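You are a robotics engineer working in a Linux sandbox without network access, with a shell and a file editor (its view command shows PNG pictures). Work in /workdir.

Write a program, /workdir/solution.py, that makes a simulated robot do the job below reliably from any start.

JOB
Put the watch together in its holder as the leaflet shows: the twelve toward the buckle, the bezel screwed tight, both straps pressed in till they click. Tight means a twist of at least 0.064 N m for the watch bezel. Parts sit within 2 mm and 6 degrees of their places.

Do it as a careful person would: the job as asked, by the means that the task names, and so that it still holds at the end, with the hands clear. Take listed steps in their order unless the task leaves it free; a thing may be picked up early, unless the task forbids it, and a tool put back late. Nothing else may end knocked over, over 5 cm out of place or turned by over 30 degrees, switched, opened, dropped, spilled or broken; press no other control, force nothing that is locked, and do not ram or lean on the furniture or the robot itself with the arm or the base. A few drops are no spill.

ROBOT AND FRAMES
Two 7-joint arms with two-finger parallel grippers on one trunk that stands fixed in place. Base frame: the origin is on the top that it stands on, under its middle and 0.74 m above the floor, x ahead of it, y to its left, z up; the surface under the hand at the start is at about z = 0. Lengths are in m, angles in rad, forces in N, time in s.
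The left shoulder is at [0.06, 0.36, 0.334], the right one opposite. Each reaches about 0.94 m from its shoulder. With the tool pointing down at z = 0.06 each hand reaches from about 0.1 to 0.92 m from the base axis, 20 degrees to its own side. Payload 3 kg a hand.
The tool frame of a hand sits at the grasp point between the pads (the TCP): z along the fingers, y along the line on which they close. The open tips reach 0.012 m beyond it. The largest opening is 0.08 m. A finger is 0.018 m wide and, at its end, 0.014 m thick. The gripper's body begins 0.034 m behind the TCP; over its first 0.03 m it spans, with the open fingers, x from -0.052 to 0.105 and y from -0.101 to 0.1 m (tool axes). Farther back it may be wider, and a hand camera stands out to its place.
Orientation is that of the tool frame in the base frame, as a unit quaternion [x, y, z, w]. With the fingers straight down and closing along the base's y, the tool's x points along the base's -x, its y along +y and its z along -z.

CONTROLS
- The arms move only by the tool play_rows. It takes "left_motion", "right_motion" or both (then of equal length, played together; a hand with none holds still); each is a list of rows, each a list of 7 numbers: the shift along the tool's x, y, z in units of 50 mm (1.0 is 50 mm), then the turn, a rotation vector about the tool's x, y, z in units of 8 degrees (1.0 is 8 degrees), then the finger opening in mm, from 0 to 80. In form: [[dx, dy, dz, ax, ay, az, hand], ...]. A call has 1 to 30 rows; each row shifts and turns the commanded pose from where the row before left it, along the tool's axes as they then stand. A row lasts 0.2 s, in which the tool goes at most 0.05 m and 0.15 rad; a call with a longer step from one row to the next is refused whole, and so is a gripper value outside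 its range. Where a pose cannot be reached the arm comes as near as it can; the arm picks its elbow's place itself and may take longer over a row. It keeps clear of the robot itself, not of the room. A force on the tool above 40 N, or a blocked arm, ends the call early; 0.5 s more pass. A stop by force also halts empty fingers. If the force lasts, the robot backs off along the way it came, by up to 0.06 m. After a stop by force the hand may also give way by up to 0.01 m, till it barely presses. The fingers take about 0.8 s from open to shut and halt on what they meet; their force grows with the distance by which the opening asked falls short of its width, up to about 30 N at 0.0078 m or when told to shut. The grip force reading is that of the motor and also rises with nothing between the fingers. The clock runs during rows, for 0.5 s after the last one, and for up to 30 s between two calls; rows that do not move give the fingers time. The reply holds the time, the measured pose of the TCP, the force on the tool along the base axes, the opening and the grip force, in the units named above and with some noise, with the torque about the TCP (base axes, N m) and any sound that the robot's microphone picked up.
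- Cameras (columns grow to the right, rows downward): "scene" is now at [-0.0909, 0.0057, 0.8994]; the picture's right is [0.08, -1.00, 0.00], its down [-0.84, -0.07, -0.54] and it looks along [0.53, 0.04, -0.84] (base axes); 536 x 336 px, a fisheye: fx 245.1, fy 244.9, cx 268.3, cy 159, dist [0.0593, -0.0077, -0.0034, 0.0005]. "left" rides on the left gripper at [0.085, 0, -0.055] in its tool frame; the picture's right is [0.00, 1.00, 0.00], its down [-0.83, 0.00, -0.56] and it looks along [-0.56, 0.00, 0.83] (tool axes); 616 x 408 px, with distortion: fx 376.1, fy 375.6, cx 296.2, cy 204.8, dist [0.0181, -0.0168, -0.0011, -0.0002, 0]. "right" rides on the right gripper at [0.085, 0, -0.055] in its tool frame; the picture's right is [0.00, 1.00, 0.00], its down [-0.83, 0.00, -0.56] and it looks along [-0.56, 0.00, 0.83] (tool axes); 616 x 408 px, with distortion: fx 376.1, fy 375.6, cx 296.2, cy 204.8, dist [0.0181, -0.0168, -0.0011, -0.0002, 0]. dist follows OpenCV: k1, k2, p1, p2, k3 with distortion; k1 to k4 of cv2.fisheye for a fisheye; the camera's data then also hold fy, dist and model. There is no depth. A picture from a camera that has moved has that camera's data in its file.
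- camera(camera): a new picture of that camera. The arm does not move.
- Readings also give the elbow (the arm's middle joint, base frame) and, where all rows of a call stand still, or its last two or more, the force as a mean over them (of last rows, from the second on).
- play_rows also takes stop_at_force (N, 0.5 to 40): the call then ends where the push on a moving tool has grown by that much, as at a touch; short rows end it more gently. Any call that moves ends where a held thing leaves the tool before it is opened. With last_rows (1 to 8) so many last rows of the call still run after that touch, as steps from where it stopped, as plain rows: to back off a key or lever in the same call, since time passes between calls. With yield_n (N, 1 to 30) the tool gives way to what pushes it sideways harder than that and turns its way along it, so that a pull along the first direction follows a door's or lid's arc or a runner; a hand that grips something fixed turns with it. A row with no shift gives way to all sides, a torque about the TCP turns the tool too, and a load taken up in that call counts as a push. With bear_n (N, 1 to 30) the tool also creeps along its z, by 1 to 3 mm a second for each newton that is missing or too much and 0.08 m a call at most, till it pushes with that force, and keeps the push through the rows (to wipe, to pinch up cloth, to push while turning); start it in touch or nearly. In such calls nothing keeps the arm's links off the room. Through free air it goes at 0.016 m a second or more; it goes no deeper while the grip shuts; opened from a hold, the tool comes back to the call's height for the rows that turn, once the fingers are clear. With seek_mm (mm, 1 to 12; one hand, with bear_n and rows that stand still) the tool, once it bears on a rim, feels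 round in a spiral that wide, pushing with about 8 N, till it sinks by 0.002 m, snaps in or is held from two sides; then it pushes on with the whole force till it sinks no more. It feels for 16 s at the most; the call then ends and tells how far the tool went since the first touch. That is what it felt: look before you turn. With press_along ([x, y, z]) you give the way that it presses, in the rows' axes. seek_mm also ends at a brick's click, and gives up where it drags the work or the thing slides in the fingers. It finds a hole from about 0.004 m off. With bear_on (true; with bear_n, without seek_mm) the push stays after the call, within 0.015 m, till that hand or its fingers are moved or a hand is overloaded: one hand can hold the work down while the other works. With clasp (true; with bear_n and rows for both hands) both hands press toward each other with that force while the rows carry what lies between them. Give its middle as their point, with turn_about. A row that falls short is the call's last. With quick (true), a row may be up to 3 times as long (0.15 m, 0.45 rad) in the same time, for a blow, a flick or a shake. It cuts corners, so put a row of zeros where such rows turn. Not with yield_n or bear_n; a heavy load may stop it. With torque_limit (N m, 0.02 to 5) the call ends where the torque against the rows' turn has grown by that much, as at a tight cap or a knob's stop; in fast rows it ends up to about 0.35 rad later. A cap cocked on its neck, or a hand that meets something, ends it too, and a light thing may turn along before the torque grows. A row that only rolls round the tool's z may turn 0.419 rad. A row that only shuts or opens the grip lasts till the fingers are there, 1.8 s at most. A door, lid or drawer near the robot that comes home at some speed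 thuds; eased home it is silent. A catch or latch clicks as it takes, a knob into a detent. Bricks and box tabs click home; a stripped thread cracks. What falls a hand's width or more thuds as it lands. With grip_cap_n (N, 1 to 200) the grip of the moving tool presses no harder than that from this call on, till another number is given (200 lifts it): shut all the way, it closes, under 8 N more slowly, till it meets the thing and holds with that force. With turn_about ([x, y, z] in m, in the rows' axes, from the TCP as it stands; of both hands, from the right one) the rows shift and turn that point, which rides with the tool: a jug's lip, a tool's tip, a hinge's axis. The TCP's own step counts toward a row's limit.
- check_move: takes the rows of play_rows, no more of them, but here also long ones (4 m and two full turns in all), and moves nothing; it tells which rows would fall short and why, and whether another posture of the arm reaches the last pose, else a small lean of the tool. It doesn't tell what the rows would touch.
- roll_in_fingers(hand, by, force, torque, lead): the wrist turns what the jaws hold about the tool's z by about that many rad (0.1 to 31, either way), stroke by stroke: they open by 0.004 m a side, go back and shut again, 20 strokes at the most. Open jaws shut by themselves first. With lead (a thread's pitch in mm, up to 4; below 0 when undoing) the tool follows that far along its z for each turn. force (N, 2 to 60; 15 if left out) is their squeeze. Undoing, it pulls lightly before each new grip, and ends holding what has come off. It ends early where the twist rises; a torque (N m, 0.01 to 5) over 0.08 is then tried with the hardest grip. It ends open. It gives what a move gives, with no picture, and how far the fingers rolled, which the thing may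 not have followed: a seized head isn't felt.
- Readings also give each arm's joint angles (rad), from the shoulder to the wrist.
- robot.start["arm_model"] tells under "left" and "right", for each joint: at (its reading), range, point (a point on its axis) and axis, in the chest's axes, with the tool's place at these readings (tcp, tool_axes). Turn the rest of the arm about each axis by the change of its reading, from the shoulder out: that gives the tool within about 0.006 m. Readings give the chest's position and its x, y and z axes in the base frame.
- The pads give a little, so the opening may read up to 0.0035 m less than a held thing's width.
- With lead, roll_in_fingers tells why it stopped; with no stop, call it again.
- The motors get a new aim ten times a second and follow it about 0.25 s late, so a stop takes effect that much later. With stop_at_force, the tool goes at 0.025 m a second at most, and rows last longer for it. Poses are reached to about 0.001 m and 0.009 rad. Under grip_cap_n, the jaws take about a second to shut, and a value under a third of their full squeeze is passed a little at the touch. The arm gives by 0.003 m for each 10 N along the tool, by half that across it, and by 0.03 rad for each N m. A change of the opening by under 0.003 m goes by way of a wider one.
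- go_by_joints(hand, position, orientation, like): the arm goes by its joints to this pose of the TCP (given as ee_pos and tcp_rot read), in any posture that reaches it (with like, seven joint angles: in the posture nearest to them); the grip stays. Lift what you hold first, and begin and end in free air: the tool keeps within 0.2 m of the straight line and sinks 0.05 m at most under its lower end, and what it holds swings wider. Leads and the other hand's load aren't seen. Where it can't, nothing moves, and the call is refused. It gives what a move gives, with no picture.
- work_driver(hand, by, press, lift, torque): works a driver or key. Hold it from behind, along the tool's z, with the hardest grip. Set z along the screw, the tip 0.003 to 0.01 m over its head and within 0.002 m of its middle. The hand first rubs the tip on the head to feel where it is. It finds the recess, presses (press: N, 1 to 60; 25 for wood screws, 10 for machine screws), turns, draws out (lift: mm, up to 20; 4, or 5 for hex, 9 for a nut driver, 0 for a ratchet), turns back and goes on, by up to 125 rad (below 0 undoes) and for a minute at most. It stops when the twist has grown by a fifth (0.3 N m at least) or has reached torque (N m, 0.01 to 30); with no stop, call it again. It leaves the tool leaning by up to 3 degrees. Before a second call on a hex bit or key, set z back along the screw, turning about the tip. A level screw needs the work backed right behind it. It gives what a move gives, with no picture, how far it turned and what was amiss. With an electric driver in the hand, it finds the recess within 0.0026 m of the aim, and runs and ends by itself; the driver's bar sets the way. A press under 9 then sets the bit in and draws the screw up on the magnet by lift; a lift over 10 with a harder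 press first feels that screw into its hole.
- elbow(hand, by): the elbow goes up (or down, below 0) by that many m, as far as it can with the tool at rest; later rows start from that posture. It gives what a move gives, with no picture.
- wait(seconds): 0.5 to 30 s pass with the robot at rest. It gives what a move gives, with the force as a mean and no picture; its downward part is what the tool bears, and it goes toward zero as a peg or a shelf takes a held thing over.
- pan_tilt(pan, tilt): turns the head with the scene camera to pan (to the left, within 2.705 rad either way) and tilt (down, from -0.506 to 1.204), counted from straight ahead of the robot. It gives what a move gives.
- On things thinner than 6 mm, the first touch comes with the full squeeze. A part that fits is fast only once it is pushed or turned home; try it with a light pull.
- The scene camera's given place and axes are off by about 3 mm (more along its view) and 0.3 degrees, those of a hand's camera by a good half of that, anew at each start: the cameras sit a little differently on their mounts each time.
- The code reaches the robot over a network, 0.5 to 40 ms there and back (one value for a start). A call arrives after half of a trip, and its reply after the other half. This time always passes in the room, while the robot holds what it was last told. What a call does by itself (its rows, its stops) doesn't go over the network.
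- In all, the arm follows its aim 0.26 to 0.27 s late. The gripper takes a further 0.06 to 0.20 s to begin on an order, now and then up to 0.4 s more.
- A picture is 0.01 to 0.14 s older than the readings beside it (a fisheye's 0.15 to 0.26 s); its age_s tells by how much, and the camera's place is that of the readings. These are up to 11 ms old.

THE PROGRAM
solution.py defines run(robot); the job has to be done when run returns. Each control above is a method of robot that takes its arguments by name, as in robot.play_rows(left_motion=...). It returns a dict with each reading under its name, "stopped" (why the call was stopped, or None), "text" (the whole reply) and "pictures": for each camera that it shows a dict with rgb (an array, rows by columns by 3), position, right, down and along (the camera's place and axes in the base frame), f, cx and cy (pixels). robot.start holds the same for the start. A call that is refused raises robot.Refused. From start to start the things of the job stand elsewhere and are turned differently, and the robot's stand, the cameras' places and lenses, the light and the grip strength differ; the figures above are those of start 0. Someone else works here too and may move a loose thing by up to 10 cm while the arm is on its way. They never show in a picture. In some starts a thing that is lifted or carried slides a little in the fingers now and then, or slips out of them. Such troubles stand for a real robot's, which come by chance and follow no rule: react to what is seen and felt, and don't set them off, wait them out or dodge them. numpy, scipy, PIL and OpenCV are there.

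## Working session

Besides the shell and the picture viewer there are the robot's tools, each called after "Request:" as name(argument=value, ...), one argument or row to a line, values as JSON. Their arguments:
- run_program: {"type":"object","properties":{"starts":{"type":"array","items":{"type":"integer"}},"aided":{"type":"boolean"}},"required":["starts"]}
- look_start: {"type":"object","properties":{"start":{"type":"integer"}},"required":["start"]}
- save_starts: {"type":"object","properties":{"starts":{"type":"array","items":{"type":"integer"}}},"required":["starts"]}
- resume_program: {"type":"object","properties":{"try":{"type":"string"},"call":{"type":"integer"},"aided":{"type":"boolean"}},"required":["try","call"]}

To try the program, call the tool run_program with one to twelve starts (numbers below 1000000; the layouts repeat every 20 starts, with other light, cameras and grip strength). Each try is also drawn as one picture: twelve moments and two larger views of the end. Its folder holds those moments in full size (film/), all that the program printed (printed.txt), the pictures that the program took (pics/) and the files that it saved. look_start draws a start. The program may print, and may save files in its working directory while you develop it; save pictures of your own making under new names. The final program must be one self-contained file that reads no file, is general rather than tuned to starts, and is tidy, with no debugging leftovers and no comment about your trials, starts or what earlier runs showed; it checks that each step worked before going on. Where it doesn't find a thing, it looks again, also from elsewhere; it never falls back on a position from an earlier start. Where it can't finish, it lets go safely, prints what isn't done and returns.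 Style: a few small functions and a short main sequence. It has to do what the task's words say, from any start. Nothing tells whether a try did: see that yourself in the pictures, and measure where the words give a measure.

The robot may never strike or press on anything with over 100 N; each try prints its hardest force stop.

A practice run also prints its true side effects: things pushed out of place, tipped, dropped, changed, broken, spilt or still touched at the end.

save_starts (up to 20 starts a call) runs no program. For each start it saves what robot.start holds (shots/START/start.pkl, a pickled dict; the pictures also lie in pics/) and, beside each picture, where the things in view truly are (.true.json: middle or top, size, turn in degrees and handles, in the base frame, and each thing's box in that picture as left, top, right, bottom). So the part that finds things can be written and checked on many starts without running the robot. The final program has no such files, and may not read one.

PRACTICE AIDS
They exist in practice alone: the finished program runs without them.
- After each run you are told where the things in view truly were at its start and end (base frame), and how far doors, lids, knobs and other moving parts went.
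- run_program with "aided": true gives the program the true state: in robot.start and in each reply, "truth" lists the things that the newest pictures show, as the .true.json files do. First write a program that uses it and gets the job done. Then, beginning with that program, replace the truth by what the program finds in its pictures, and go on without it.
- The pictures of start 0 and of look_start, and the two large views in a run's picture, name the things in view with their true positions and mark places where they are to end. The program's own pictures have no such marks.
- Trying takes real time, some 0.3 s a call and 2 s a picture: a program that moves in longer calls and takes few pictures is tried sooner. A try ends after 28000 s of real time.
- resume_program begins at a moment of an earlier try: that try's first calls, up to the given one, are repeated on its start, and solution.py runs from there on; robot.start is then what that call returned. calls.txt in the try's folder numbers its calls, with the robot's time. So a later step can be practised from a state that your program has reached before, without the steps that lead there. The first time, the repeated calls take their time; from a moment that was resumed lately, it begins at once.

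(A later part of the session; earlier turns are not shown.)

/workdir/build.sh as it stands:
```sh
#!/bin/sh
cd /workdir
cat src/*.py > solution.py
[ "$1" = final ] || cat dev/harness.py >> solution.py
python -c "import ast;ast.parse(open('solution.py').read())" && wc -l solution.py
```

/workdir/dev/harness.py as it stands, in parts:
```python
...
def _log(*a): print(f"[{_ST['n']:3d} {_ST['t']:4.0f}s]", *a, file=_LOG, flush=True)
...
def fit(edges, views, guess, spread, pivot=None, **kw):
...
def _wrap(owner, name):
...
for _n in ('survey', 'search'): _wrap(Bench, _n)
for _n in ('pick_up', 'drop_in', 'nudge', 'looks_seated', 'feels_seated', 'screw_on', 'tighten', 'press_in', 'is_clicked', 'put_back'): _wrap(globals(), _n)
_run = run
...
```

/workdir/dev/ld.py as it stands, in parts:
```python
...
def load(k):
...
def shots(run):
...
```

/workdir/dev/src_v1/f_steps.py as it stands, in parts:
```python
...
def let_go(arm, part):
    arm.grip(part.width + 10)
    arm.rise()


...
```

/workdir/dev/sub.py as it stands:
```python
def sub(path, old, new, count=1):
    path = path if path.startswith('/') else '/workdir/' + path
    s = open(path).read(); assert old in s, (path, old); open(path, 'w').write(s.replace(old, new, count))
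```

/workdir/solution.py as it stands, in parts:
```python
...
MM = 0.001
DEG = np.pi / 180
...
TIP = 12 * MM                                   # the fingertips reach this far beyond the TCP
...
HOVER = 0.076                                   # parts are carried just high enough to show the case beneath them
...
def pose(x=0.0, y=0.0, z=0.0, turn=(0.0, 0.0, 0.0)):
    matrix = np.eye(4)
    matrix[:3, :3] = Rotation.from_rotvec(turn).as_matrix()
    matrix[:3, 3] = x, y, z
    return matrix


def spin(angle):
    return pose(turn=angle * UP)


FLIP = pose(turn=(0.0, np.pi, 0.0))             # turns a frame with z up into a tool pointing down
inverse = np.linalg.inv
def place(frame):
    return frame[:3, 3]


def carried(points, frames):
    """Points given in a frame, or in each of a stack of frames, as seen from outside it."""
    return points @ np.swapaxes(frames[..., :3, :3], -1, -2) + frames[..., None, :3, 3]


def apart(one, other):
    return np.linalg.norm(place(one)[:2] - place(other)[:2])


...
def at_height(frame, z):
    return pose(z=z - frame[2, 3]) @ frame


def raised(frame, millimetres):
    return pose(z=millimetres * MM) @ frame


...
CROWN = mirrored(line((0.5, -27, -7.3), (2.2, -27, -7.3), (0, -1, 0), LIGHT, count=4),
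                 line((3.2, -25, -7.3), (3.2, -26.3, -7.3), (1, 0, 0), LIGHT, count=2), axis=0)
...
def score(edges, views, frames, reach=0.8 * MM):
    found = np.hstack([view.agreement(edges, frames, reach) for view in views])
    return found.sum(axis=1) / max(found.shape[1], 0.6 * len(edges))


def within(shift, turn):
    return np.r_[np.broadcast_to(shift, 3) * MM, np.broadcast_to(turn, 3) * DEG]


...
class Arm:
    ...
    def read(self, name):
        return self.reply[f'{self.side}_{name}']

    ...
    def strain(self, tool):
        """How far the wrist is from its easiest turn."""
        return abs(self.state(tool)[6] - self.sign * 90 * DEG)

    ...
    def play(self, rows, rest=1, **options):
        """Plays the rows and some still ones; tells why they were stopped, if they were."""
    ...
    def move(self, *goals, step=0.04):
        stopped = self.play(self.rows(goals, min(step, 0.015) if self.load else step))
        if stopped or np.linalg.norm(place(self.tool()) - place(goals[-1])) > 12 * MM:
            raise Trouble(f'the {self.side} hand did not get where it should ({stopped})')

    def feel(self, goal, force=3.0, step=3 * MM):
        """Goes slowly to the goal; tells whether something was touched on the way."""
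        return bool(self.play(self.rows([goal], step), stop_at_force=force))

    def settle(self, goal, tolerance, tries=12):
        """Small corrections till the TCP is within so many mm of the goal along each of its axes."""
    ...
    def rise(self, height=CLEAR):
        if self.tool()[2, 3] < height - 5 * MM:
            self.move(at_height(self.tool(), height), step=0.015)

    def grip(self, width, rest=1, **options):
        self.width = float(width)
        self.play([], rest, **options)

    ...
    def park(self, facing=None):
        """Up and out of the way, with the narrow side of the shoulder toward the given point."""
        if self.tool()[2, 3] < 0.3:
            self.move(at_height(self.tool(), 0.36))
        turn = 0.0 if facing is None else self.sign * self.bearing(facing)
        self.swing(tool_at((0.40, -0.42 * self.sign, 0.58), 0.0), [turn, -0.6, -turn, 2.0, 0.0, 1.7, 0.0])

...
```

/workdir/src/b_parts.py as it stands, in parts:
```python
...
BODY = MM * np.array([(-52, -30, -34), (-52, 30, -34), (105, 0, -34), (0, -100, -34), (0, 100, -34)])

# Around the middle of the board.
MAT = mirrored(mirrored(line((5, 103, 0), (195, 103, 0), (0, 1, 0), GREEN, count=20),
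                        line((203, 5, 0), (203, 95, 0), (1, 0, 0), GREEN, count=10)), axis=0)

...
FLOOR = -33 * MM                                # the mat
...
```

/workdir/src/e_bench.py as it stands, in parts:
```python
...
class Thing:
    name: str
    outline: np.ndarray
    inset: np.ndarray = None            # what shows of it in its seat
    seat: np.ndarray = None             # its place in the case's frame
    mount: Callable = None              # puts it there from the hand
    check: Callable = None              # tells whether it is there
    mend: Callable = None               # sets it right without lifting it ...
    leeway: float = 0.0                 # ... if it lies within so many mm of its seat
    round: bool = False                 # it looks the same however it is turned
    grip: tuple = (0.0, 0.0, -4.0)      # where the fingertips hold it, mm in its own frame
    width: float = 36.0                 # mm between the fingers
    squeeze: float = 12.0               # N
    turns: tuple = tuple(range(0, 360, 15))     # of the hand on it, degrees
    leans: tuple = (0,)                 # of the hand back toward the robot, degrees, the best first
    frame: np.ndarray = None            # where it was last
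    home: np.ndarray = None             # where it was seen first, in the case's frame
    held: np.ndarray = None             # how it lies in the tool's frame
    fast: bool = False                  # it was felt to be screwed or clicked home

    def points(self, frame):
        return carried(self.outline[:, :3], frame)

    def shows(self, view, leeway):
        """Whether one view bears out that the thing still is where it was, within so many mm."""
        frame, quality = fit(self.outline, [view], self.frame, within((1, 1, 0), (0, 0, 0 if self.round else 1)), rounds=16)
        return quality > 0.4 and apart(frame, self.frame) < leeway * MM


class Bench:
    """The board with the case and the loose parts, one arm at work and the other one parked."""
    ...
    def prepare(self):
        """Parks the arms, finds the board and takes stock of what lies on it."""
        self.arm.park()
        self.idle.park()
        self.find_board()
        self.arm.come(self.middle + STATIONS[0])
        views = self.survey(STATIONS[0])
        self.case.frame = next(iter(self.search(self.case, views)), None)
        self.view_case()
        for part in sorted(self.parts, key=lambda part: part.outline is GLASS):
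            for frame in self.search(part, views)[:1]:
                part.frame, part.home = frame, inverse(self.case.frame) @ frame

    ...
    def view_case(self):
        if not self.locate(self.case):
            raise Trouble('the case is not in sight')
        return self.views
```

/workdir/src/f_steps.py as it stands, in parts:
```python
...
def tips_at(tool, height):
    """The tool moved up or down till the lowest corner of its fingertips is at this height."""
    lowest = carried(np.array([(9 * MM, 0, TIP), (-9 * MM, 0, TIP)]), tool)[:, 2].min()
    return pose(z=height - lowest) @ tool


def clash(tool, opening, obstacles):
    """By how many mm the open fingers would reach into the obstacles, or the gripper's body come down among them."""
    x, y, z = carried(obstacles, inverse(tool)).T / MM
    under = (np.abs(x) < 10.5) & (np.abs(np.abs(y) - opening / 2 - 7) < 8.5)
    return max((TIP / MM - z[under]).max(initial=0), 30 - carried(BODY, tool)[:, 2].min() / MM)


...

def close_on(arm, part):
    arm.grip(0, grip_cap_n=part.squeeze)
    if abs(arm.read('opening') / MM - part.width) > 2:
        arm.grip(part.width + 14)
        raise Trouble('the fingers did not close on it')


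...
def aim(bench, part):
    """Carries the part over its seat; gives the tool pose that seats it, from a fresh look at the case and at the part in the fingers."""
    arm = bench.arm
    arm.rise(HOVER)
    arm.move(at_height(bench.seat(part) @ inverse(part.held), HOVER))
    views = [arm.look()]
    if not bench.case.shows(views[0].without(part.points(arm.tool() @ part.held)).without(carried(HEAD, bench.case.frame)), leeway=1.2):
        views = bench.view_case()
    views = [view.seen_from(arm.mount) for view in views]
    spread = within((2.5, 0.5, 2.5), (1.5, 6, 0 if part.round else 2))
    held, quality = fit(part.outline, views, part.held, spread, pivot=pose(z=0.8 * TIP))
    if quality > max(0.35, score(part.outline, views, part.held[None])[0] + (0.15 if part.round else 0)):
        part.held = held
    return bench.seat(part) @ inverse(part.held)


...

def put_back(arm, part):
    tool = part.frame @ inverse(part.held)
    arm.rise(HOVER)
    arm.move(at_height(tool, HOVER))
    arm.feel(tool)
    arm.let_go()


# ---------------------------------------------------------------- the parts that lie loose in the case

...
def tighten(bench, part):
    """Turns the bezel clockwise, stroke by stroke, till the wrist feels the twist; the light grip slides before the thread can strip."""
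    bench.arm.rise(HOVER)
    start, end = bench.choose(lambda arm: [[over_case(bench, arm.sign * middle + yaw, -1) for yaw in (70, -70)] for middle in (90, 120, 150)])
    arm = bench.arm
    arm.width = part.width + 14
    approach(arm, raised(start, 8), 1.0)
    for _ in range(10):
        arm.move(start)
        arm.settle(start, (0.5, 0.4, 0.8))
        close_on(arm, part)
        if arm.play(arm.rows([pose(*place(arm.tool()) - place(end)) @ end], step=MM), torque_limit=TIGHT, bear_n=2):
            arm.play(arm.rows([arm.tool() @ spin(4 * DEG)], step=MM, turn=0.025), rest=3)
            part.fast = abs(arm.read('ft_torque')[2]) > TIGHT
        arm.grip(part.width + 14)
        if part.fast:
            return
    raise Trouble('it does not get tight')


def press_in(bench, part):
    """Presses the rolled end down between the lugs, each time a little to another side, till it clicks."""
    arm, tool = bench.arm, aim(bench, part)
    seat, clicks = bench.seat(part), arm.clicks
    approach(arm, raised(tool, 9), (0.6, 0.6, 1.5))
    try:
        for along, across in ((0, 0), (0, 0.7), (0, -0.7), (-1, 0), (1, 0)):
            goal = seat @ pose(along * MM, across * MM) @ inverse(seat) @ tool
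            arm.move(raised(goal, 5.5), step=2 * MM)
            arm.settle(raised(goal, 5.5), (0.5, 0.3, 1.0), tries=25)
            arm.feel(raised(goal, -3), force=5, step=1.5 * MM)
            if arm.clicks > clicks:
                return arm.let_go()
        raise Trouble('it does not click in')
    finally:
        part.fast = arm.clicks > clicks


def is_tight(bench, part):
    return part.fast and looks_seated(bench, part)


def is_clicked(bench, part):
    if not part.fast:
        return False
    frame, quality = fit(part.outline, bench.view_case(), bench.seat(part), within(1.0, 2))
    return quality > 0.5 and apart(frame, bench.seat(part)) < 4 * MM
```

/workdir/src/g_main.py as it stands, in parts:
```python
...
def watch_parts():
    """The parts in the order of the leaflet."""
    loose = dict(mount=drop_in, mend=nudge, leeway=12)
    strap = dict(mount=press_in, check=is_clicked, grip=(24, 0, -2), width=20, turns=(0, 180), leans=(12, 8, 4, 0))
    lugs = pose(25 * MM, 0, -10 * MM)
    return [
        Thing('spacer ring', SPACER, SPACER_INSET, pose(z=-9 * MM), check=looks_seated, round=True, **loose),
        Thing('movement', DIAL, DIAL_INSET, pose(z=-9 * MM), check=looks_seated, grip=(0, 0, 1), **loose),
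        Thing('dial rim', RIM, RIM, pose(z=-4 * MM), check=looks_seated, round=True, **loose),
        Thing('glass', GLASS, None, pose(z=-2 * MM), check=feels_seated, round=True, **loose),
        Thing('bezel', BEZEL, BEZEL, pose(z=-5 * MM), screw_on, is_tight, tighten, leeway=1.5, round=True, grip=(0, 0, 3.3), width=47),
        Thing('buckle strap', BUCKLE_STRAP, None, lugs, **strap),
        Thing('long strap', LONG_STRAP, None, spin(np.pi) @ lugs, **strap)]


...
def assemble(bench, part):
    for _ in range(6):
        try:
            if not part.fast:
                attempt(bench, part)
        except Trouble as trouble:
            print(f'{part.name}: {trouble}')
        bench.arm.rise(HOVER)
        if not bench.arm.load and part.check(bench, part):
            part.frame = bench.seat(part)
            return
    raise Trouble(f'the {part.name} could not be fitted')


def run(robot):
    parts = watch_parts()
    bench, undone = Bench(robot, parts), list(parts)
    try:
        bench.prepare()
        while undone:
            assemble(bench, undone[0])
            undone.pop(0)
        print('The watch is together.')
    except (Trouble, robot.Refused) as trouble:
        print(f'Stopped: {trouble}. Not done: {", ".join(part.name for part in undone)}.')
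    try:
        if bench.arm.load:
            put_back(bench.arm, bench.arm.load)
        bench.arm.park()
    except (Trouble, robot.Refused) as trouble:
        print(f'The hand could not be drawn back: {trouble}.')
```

View /workdir/pics/z.png

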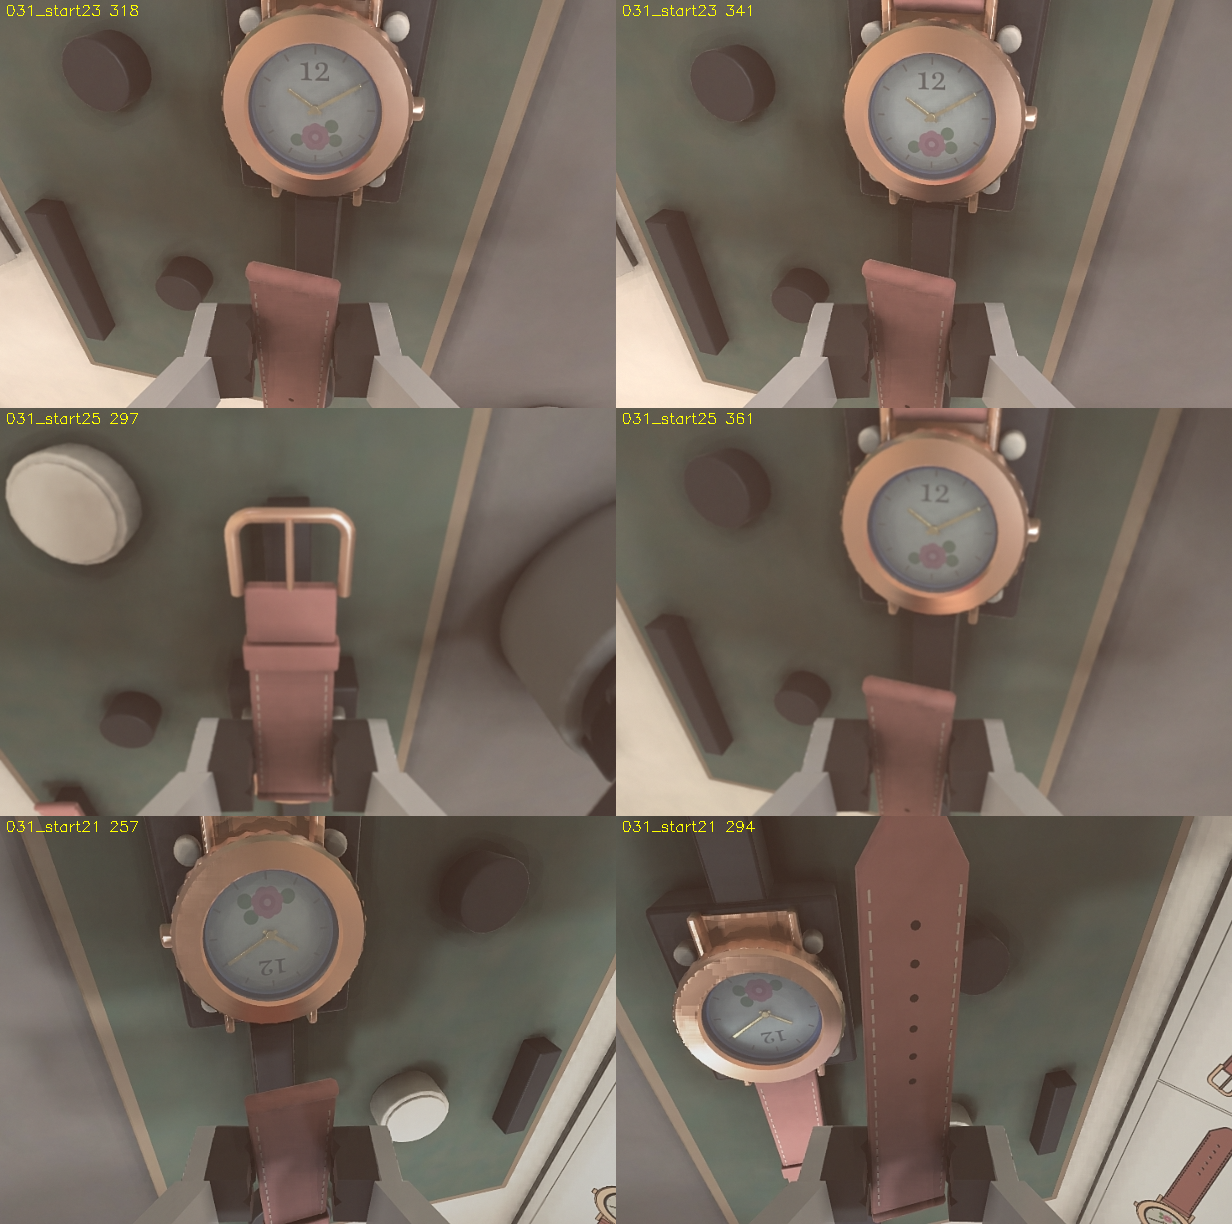

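```bash
cd /workdir/dev; python - <<'EOF'
from sub import sub
import re
p='/workdir/src/f_steps.py'
s=open(p).read()
a=s.index('def clash('); b=s.index('def close_on(')
s=s[:a]+'''def clash(bench, tool, opening, obstacles):
    """By how many mm the open fingers would reach into the obstacles, or the gripper's body among them or into the leaflet."""
    x, y, z = carried(obstacles, inverse(tool)).T / MM
    under = (np.abs(x) < 10.5) & (np.abs(np.abs(y) - opening / 2 - 7) < 8.5)
    ahead, _, above = (carried(BODY, tool) - bench.middle).T / MM
    return max(0, *(TIP / MM - z[under]), *(30 - above), *(ahead - np.polyval(LEAFLET, above)))


def grasp_routes(bench, arm, part):
    """Ways to take a part to its seat, the best first. The jaws close level, and share a tilt between picking and placing."""
    ways, obstacles = [], bench.obstacles(part)
    floor = bench.case.frame[2, 3] + FLOOR - 1 * MM
    for lean in (0, 5, 10):
        for turn in part.turns:
            hold = pose(*np.multiply(part.grip, MM)) @ spin(turn * DEG) @ FLIP
            axes = (part.frame @ hold)[:3, :3]
            hold = hold @ pose(turn=(-np.sign(axes[0, 1]) * lean * DEG, -np.arcsin(axes[2, 0]) / 2, 0)) @ pose(z=-TIP)
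            pick, put = part.frame @ hold, bench.seat(part) @ hold
            pick = max(pick, tips_at(pick, floor), key=lambda tool: tool[2, 3])
            rank = (round(abs(axes[2, 1]) / 0.35), round(clash(bench, pick, part.width + 14, obstacles) / 3), lean,
                    arm.strain(pick) + arm.strain(put))
            ways.append((rank, [at_height(pick, HOVER), pick, at_height(pick, HOVER), at_height(put, HOVER), put]))
    return [route for _, route in sorted(ways, key=lambda way: way[0])]


'''+s[b:]
a=s.index('def put_back('); b=s.index('# ---------------------------------------------------------------- the parts that lie loose')
s=s[:a]+'''def lay_down(arm, frame):
    """Lowers the held part to this frame, or till it touches, and lets it go."""
    tool = frame @ inverse(arm.load.held)
    arm.rise(HOVER)
    arm.move(at_height(tool, HOVER))
    arm.settle(at_height(tool, HOVER), 1.2)
    arm.feel(tool, force=2.5, step=2 * MM)
    arm.let_go()


'''+s[b:]
a=s.index('def press_in('); b=s.index('def is_tight(')
s=s[:a]+'''def press_in(bench, part):
    """Presses the rolled end down between the lugs till it clicks. That takes a square hold, so a strap is first laid on its bar."""
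    arm, seat = bench.arm, bench.seat(part)
    if apart(part.frame, seat) > 20 * MM or abs(part.held[1, 2]) > np.sin(4 * DEG):
        return lay_down(arm, seat @ pose(x=8 * MM))
    tool, clicks = seat @ inverse(part.held), arm.clicks
    try:
        arm.grip(0, grip_cap_n=25)
        for across in (0, 0.8, -0.8):
            goal = tool @ pose(y=across * MM)
            arm.move(raised(goal, 5.5), step=2 * MM)
            arm.settle(raised(goal, 5.5), (0.5, 0.3, 0.7), tries=25)
            arm.feel(raised(goal, -3), force=5, step=1.5 * MM)
            if arm.clicks > clicks:
                break
    finally:
        part.fast = arm.clicks > clicks
    arm.let_go()


'''+s[b:]
s=s.replace('''    if not part.fast:
        return False
    frame, quality = fit(part.outline, bench.view_case(), bench.seat(part), within(1.0, 2))
    return quality > 0.5 and''','''    frame, quality = fit(part.outline, bench.view_case(), bench.seat(part), within(1.0, 2))
    return part.fast and quality > 0.5 and''')
s=s.replace("""arm.tool() @ spin(4 * DEG)], step=MM, turn=0.025), rest=3)""","""arm.tool() @ spin(10 * DEG)], step=MM, turn=0.06), rest=2)""")
s=s.replace("""    if quality > max(0.35, score(part.outline, views, part.held[None])[0] + (0.15 if part.round else 0)):""","""    if quality > max(0.5, score(part.outline, views, part.held[None])[0] + 0.1):""")
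open(p,'w').write(s)
sub('src/e_bench.py',"    leans: tuple = (0,)                 # of the hand back toward the robot, degrees, the best first\n","")
sub('src/g_main.py',", leans=(12, 8, 4, 0)","")
sub('src/g_main.py',"put_back(bench.arm, bench.arm.load)","lay_down(bench.arm, bench.arm.load.frame)")
sub('src/g_main.py',"range(6)","range(8)")
sub('src/b_parts.py',"# Around the middle of the board.\n","# Around the middle of the board.\nLEAFLET = (0.54, 128)                           # it stands no nearer than this: mm ahead for each mm up, and at its foot\n")
sub('dev/harness.py',"'put_back'","'lay_down'")
EOF
cat > exp_resume.py <<'EOF'

# ======== experiment: go on from a resumed moment
_HOMES = [(-165, 5, -18), (-100, 65, -18), (100, 65, -18), (0, 75, -18), (168, 5, -18), (68, 129, -20), (-57.5, 129, -20)]
def _resume(robot, first):
    r = robot.play_rows(left_motion=[[0] * 6 + [80]] * 3, right_motion=[[0] * 6 + [80]] * 3)
    robot.start = dict(r, pictures={s: robot.camera(camera=s)['pictures'][s] for s in ('left', 'right')})
    parts = watch_parts(); bench = Bench(robot, parts)
    for arm in (bench.arm, bench.idle): arm.rise(0.15)
    if bench.idle.tool()[2, 3] < 0.3: bench.idle.park()
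    bench.parts = parts[first:]; bench.prepare(); bench.parts = parts
    for i, part in enumerate(parts):
        part.home = pose(*np.array(_HOMES[i]) * MM) @ spin(np.pi * (i == 6))
        if i < first: part.frame = bench.seat(part)
    return bench, parts
EOF
cat > exp_seek.py <<'EOF'
def press_in(bench, part):
    arm, seat = bench.arm, bench.seat(part)
    if apart(part.frame, seat) > 20 * MM or abs(part.held[1, 2]) > np.sin(4 * DEG):
        return lay_down(arm, seat @ pose(x=8 * MM))
    tool, clicks = seat @ inverse(part.held), arm.clicks
    arm.grip(0, grip_cap_n=25)
    goal = tool @ pose(y=(2.0 if 'long' in part.name else -2.0) * MM)
    arm.move(raised(goal, 5.5), step=2 * MM)
    arm.settle(raised(goal, 5.5), (0.5, 0.3, 0.7), tries=25)
    arm.feel(raised(goal, -3), force=5, step=1.5 * MM)
    if arm.clicks == clicks:
        arm.play([], rest=3, bear_n=6, seek_mm=3); _log(arm.reply['text'][:500], place(inverse(tool) @ arm.tool()) * 1000)
    part.fast = arm.clicks > clicks
    arm.let_go()
_wrap(globals(), 'press_in')
def _run(robot):
    bench, parts = _resume(robot, 5)
    for part in parts[5:]: assemble(bench, part)
    bench.arm.park()
EOF
cd ..; ./build.sh; cat dev/exp_resume.py dev/exp_seek.py >> solution.py; grep -n "looks_seated bezel" -A4 runs/031_start25/log.txt | cut -c1-100; sed -n '268,276p' runs/031_start25/calls.txt | cut -c1-150
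```

```text
935 solution.py
209:[267  375s] > looks_seated bezel
210-[273  379s]   fit CASE [137.9  49.4  41.    0.    0.  -90.9] q=0.87 moved [-0.2 -0.2  0.2] [ 0. 
211-[273  379s]   fit BEZEL [138.   49.3  36.1   0.    0.  -90.9] q=0.92 moved [ 0.1 -0.1  0.1] [ 0.
212-[273  379s] < looks_seated True
213-[278  384s]   fit BUCKLE_STRAP [267.1 -17.6  20.9   0.2  -0.5 -89.9] q=0.93 moved [ 0.7  0.2  1.
268 375.6 s play_rows
269 375.6 s check_move
270 377.4 s play_rows
271 377.4 s camera
272 379.4 s play_rows
273 379.4 s camera
274 380.0 s check_move
275 381.9 s play_rows
276 382.0 s camera
```

Request:
resume_program(
  try="031_start25",
  call=272,
  aided=true,
)

```text
start 25: the program crashed; ended at 735 s after 235 calls; force stops 0; side effects: none; picture: runs/032_start25/film.png
truly, at the start (base frame, m): watch movement middle [0.203, 0.15, 0.026], turned -115.0 degrees; watch bezel middle [0.143, -0.118, 0.027], turned -90.0 degrees; buckle strap middle [0.267, -0.063, 0.024], turned -90.0 degrees; long watch strap middle [0.267, 0.161, 0.023], turned -90.0 degrees; watch leaflet middle [0.451, 0.04, 0.133], turned -99.0 degrees; watch board middle [0.188, 0.05, 0.018], turned -90.0 degrees; open watch case middle [0.136, 0.05, 0.035], turned -90.0 degrees
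truly, at the end (base frame, m): watch movement middle [0.136, 0.041, 0.034], turned -89.0 degrees; dial rim middle [0.136, 0.041, 0.038], turned -90.0 degrees; watch glass middle [0.136, 0.041, 0.04], turned -90.0 degrees; watch bezel middle [0.136, 0.04, 0.04], turned -90.0 degrees; buckle strap middle [0.135, 0.113, 0.034], turned 92.0 degrees; long watch strap middle [0.265, 0.154, 0.023], turned -90.0 degrees; open watch case middle [0.134, 0.04, 0.035], turned -90.0 degrees; watch board middle [0.186, 0.041, 0.018], turned -90.0 degrees; watch leaflet middle [0.451, 0.04, 0.133], turned -99.0 degrees
calls 235 robot s 735 real s 640
Traceback (most recent call last):
  File "solution.py", line 931, in run
    try: _run(_Spy(robot))
         ~~~~^^^^^^^^^^^^^
  File "solution.py", line 967, in _run
    for part in parts[5:]: assemble(bench, part)
                           ~~~~~~~~^^^^^^^^^^^^^
  File "solution.py", line 845, in assemble
    raise Trouble(f'the {part.name} could not be fitted')
<run_path>.Trouble: the buckle strap could not be fitted
```

```bash
cd /workdir; grep -v "truth \(watch\|dial\|move\|open\|long\)" runs/032_start25/log.txt | cut -c1-210 | sed 's/  */ /g' | sed -n 3,75p
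```

```text
[ 9 390s] > come
[ 10 396s] > survey
[ 13 400s] fit OPEN_PADS [252.2 112.9 249.7 -0.2 0.2 180. ] q=0.94 moved [-1.1 1.2 -0.8] [-0. -0. -0.] q0=0.59
[ 15 401s] > search case
[ 15 401s] < search [138.4 50.4 41.7 -0.4 0.9 89.7]
[ 20 414s] fit CASE [ 138.2 49.1 41.5 0. 0. 89.1] q=0.78 moved [-0.2 -1.4 -0.2] [ 0. 0. -0.6] q0=0.41
[ 20 414s] > search buckle strap
[ 20 414s] < search [267.5 -16.3 22.4 -0.1 1.1 -90.2] [272.5 -7. 41. 4.1 -2.8 -91.4]
[ 20 414s] > search long strap
[ 20 414s] < search [ 268.2 106.8 23.9 0.9 1.3 89.7] [ 263.4 114.4 5.6 2.8 4.6 89.4]
[ 25 432s] fit BUCKLE_STRAP [267.2 -17.9 20.8 0.4 0.1 -90. ] q=0.94 moved [-0.3 -1.7 -1.6] [ 0.5 -1. 0.2] q0=0.37
[ 25 432s] > pick_up buckle strap
[ 28 434s] fit BUCKLE_STRAP [267.5 -17.8 20.8 0.4 0.1 -90.1] q=0.92 moved [ 0.3 0.2 0. ] [-0. 0. -0.1] q0=0.91
[ 29 439s] feel right 1 calls, err [ 0.3 2.1 -0.9] at [262.9 -42.3 31. 0.3 -10. 90.1] 
[ 30 440s] settle right 1 calls, err [ 0.1 0.4 0. ] at [264.8 -42.1 30.4 0.3 -10. 90.1] 
[ 31 442s] grip 0 0.0202 9.9 [0.6, -0.5, -0.5] [0.02, 0.0, 0.02] right [ 0.7 0.3 0.2 2.6 -1.3 0.2 0.6]
[ 32 443s] truth buckle strap [266. -63. 33. -89. 0.]
[ 32 443s] feel right 1 calls, err [-0.5 0.6 0.4] at [264.2 -41.6 39.9 0.3 -10. 90.1] 
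[ 32 443s] > press_in buckle strap
[ 32 443s] > lay_down
[ 33 444s] truth buckle strap [268. -64. 69. -89. 0.]
[ 34 451s] truth buckle strap [ 138. 128. 71. 90. 0.]
[ 35 452s] settle right 1 calls, err [ 0.6 -0.2 -0.4] at [140.6 106.7 76.4 0.4 10.2 -91.1] 
[ 36 456s] truth buckle strap [ 139. 128. 35. 90. 0.]
[ 36 456s] feel right 1 calls, err [ 0.5 -0.1 -0.6] at [140.8 106.6 42. 0.2 10.2 -90.6] 
[ 37 457s] grip 32 0.0321 0.0 [-0.4, 0.0, -0.5] [0.0, -0.01, 0.0] right [ 0.2 0.8 1. 2.4 -1. 0.6 -2.7]
[ 38 458s] > is_clicked buckle strap
[ 44 467s] fit CASE [ 138.1 48.8 41.3 0. 0. 89. ] q=0.77 moved [-0.1 -0.2 -0.2] [ 0. 0. -0.] q0=0.76
[ 44 467s] fit BUCKLE_STRAP [ 140.1 71.7 30.7 0.8 0.7 90.8] q=0.76 moved [ 1.5 -2.1 -0.6] [ 0.8 0.7 1.8] q0=0.60
[ 44 467s] < is_clicked False
[ 49 471s] fit BUCKLE_STRAP [139.4 82.6 30.3 0.6 -0.2 90.1] q=0.93 moved [ 0.5 0.1 -1.8] [ 0.6 -0.3 0.8] q0=0.77
[ 49 471s] > pick_up buckle strap
[ 52 472s] fit BUCKLE_STRAP [139.5 82.4 30.3 0.6 -0.2 90.2] q=0.92 moved [ 0.1 -0.2 -0. ] [-0. -0. 0.1] q0=0.91
[ 53 476s] feel right 1 calls, err [ 1.1 -0.2 -1.4] at [139.5 105.5 41.9 0.2 -0.3 89.7] 
[ 54 476s] settle right 1 calls, err [ 0.3 -0.4 -0.5] at [139.7 106.3 41. 0.3 -0.3 89.7] 
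[ 55 478s] grip 0 0.0203 9.9 [0.7, 0.3, -0.5] [0.0, 0.0, 0.01] right [ 0.9 0.4 0.4 2.4 -0.6 0.3 0.2]
[ 56 480s] truth buckle strap [ 139. 127. 44. 91. 0.]
[ 56 480s] feel right 1 calls, err [ 0.9 0.3 0.1] at [139.9 105.5 50.9 0.3 -0.3 89.7] 
[ 56 480s] > press_in buckle strap
[ 57 481s] grip 0 0.0197 21.1 [-0.7, 0.8, 0.1] [-0.02, 0.0, -0.03] right [ 0.9 0.4 0.4 2.4 -0.5 0.3 0.2]
[ 58 483s] truth buckle strap [ 140. 119. 39. 90. 0.]
[ 59 484s] settle right 1 calls, err [-0.2 -0.3 0.6] at [141.2 97.9 46.7 -0.2 -0.4 88.7] 
[ 60 485s] play_rows stopped in row 5 (right hand): TOUCH HEARD None [ 141.3 98.2 45.2] [0.0, 0.7, 1.2] [0.02, 0.01, 0.04] 0.0197 [ 0.9 0.4 0.4 2.5 -0.5 0.3 0.2]
[ 60 485s] truth buckle strap [ 142. 120. 37. 89. 1.]
[ 60 485s] feel right 1 calls, err [-0.5 -0.4 -6.4] at [141.3 98.2 45.2 -0.2 -0.4 88.7] True
[ 61 493s] play_rows stopped in row 3 (right hand): it sank and bears again, or is held from two sides HEARD None [ 137.5 96.6 40.9] [0.1, 0.7, 1.3] [-0.01, -0.04, 0.03] 0.0197 [ 0.9 0.4 0.4 2.5 -0.
[ 61 493s] truth buckle strap [ 138. 118. 34. 88. 0.]
[ 61 493s] t: 493.4
left_ee_pos: [0.3998, 0.4199, 0.5795]
left_tcp_rot: [-0.001, 1.0, 0.001, 0.001]
left_force: [-0.2, -0.4, -0.2]
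left_mean force: [0.09, -0.12, -0.03]
left_ft_torque: [-0.01, -0.02, 0.02]
left_opening: 0.0799
left_finger_force: 0.0
left_joint angles: [-0.026, -0.597, -0.093, 1.998, -0.054, 1.737, -0.112]
left_elbow: [-0.0508, 0.3652, 0.6415]
right_ee_pos: [0.1375, 0.0966, 0.0409]
right_tcp_rot: [-0.692, 0.722, 0.004, 0.001]
right_force: [0.1, 0.7, 1.3]
right_mean force: [-0.04, 0.45, 5.28 [ 1.2 1.4 0.9]
[ 62 495s] grip 32 0.0319 0.1 [1.0, 0.5, -0.3] [-0.01, -0.01, -0.02] right [ 0.9 0.4 0.4 2.5 -0.5 0.3 0.3]
[ 63 496s] > is_clicked buckle strap
[ 69 500s] fit CASE [ 137.4 49.6 41.3 0. 0. 90.4] q=0.78 moved [-0.8 0.8 0. ] [ 0. 0. 1.4] q0=0.63
[ 69 500s] fit BUCKLE_STRAP [136.7 73. 30.9 0. -1.5 88.1] q=0.78 moved [-0.5 -1.6 -0.4] [ 0.1 -1.5 -2.3] q0=0.59
[ 69 500s] < is_clicked False
[ 74 503s] fit BUCKLE_STRAP [136.3 73.1 30.9 0. -0.5 87.8] q=0.78 moved [-0.3 0.3 0.7] [-0.6 -0.9 -0.2] q0=0.77
[ 74 503s] > pick_up buckle strap
[ 77 505s] fit BUCKLE_STRAP [136.3 72.3 30.9 0. -0.5 87.8] q=0.74 moved [-0.1 -0.8 -0. ] [-0. -0. 0.1] q0=0.71
[ 78 508s] feel right 1 calls, err [-0.6 0.9 -1.2] at [136.3 97.7 42.1 -0.2 -0.5 88.2] 
[ 79 509s] settle right 1 calls, err [-0.8 -0.2 -0.2] at [137.4 97.9 41.1 -0. -0.5 88.1] 
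[ 80 511s] grip 0 0.0201 10.2 [0.1, -0.1, 0.3] [-0.01, 0.02, -0.02] right [ 0.9 0.4 0.4 2.5 -0.6 0.3 0.3]
[ 81 512s] truth buckle strap [ 138. 118. 44. 88. 0.]
```

View /workdir/runs/032_start25/film.png

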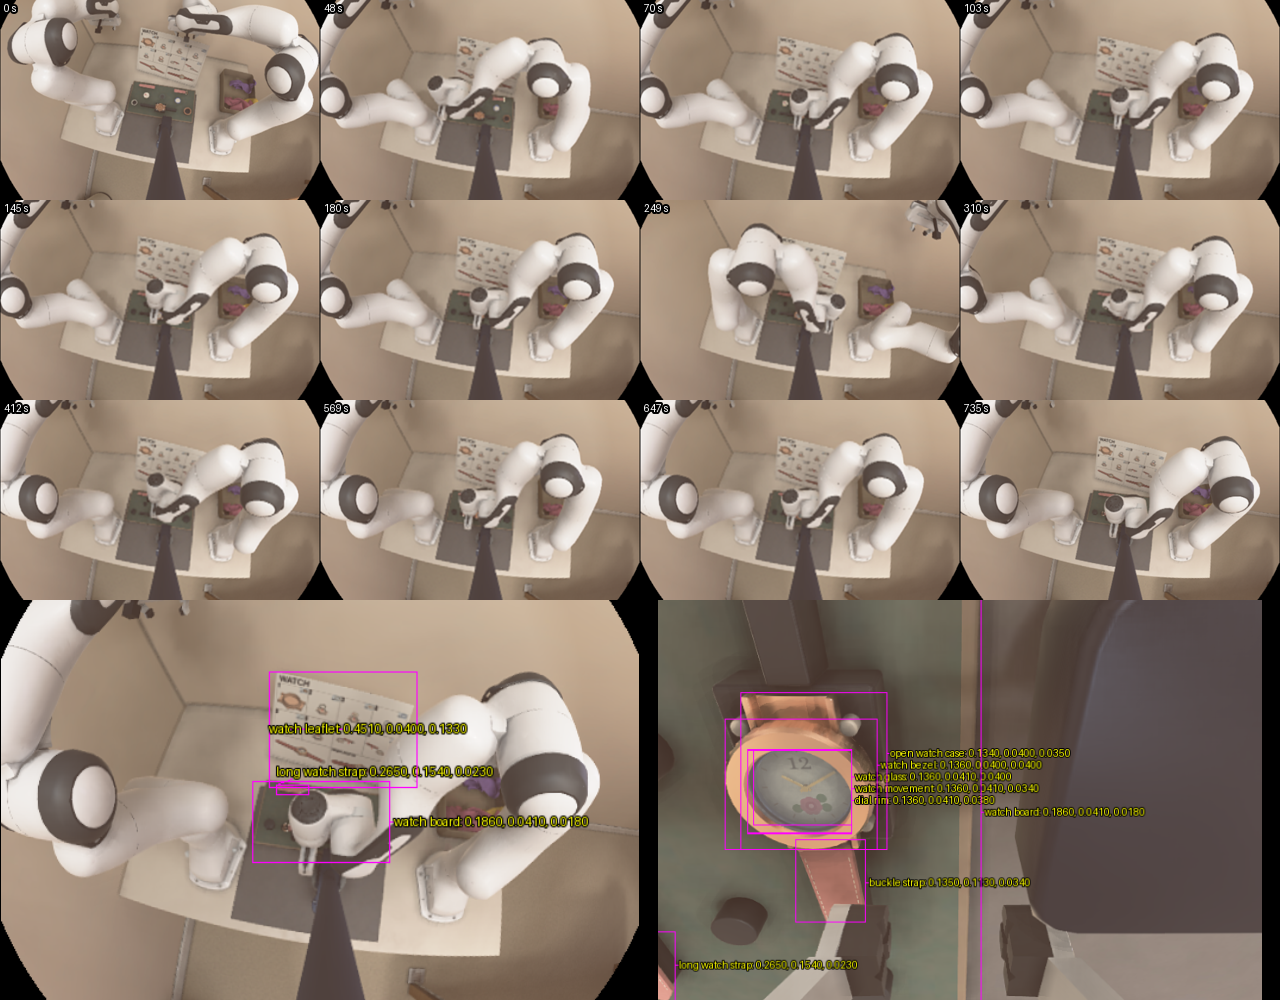

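```bash
cd /workdir/dev; cat > t31.py <<'EOF'
from ld import *
for run in ('032_start25','031_start21','031_start22','031_start23','031_start25','027_start44','025_start108','026_start30','026_start31'):
    S,view=shots(run); C=[s for s in S if s.get('fit')=='CASE' and len(s['views'])==2 and s['q']>0.6]
    print(run, *[np.array([score(CROWN,[view(i) for i in s['views']],(s['frame']@spin(a))[None])[0] for a in (0,np.pi)]) for s in (C[0],C[len(C)//3],C[-1])])
EOF
python t31.py; python - <<'EOF'
from sub import sub
sub('src/e_bench.py',"""        self.view_case()
        for part in sorted(""","""        near = self.view_case()
        self.case.frame = max(self.case.frame, self.case.frame @ spin(np.pi), key=lambda frame: score(CROWN, near, frame[None])[0])
        for part in sorted(""")
sub('dev/exp_seek.py',"_log(arm.reply['text'][:500], place","_log(arm.reply['stopped'], place")
EOF
cd ..; ./build.sh; cat dev/exp_resume.py dev/exp_seek.py >> solution.py
```

```text
032_start25 [0.03 0.44] [-0.02  0.43] [-0.06  0.45]
031_start21 [ 0.77 -0.16] [ 0.75 -0.15] [ 0.4  -0.18]
031_start22 [ 0.85 -0.14] [ 0.84 -0.15] [ 0.47 -0.19]
031_start23 [ 0.78 -0.19] [ 0.74 -0.16] [ 0.45 -0.14]
031_start25 [ 0.78 -0.14] [ 0.78 -0.14] [ 0.52 -0.08]
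027_start44 [ 0.8  -0.16] [ 0.94 -0.09] [ 0.79 -0.14]
025_start108 [ 0.78 -0.18] [ 0.77 -0.15] [ 0.75 -0.18]
026_start30 [ 0.7  -0.15] [ 0.7  -0.15] [ 0.7  -0.15]
026_start31 [ 0.76 -0.17] [ 0.76 -0.17] [ 0.76 -0.17]
936 solution.py
```

Request:
resume_program(
  try="031_start25",
  call=272,
  aided=true,
)

```text
start 25: the program ran to its end; ended at 559 s after 134 calls; force stops 0; side effects: none; picture: runs/033_start25/film.png
truly, at the start (base frame, m): watch movement middle [0.203, 0.15, 0.026], turned -115.0 degrees; watch bezel middle [0.143, -0.118, 0.027], turned -90.0 degrees; buckle strap middle [0.267, -0.063, 0.024], turned -90.0 degrees; long watch strap middle [0.267, 0.161, 0.023], turned -90.0 degrees; watch leaflet middle [0.451, 0.04, 0.133], turned -99.0 degrees; watch board middle [0.188, 0.05, 0.018], turned -90.0 degrees; open watch case middle [0.136, 0.05, 0.035], turned -90.0 degrees
truly, at the end (base frame, m): watch movement middle [0.138, 0.051, 0.034], turned -90.0 degrees; watch bezel middle [0.138, 0.051, 0.04], turned -90.0 degrees; buckle strap middle [0.137, -0.019, 0.034], turned -91.0 degrees; long watch strap middle [0.138, 0.129, 0.033], turned -90.0 degrees
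calls 134 robot s 559 real s 274
```

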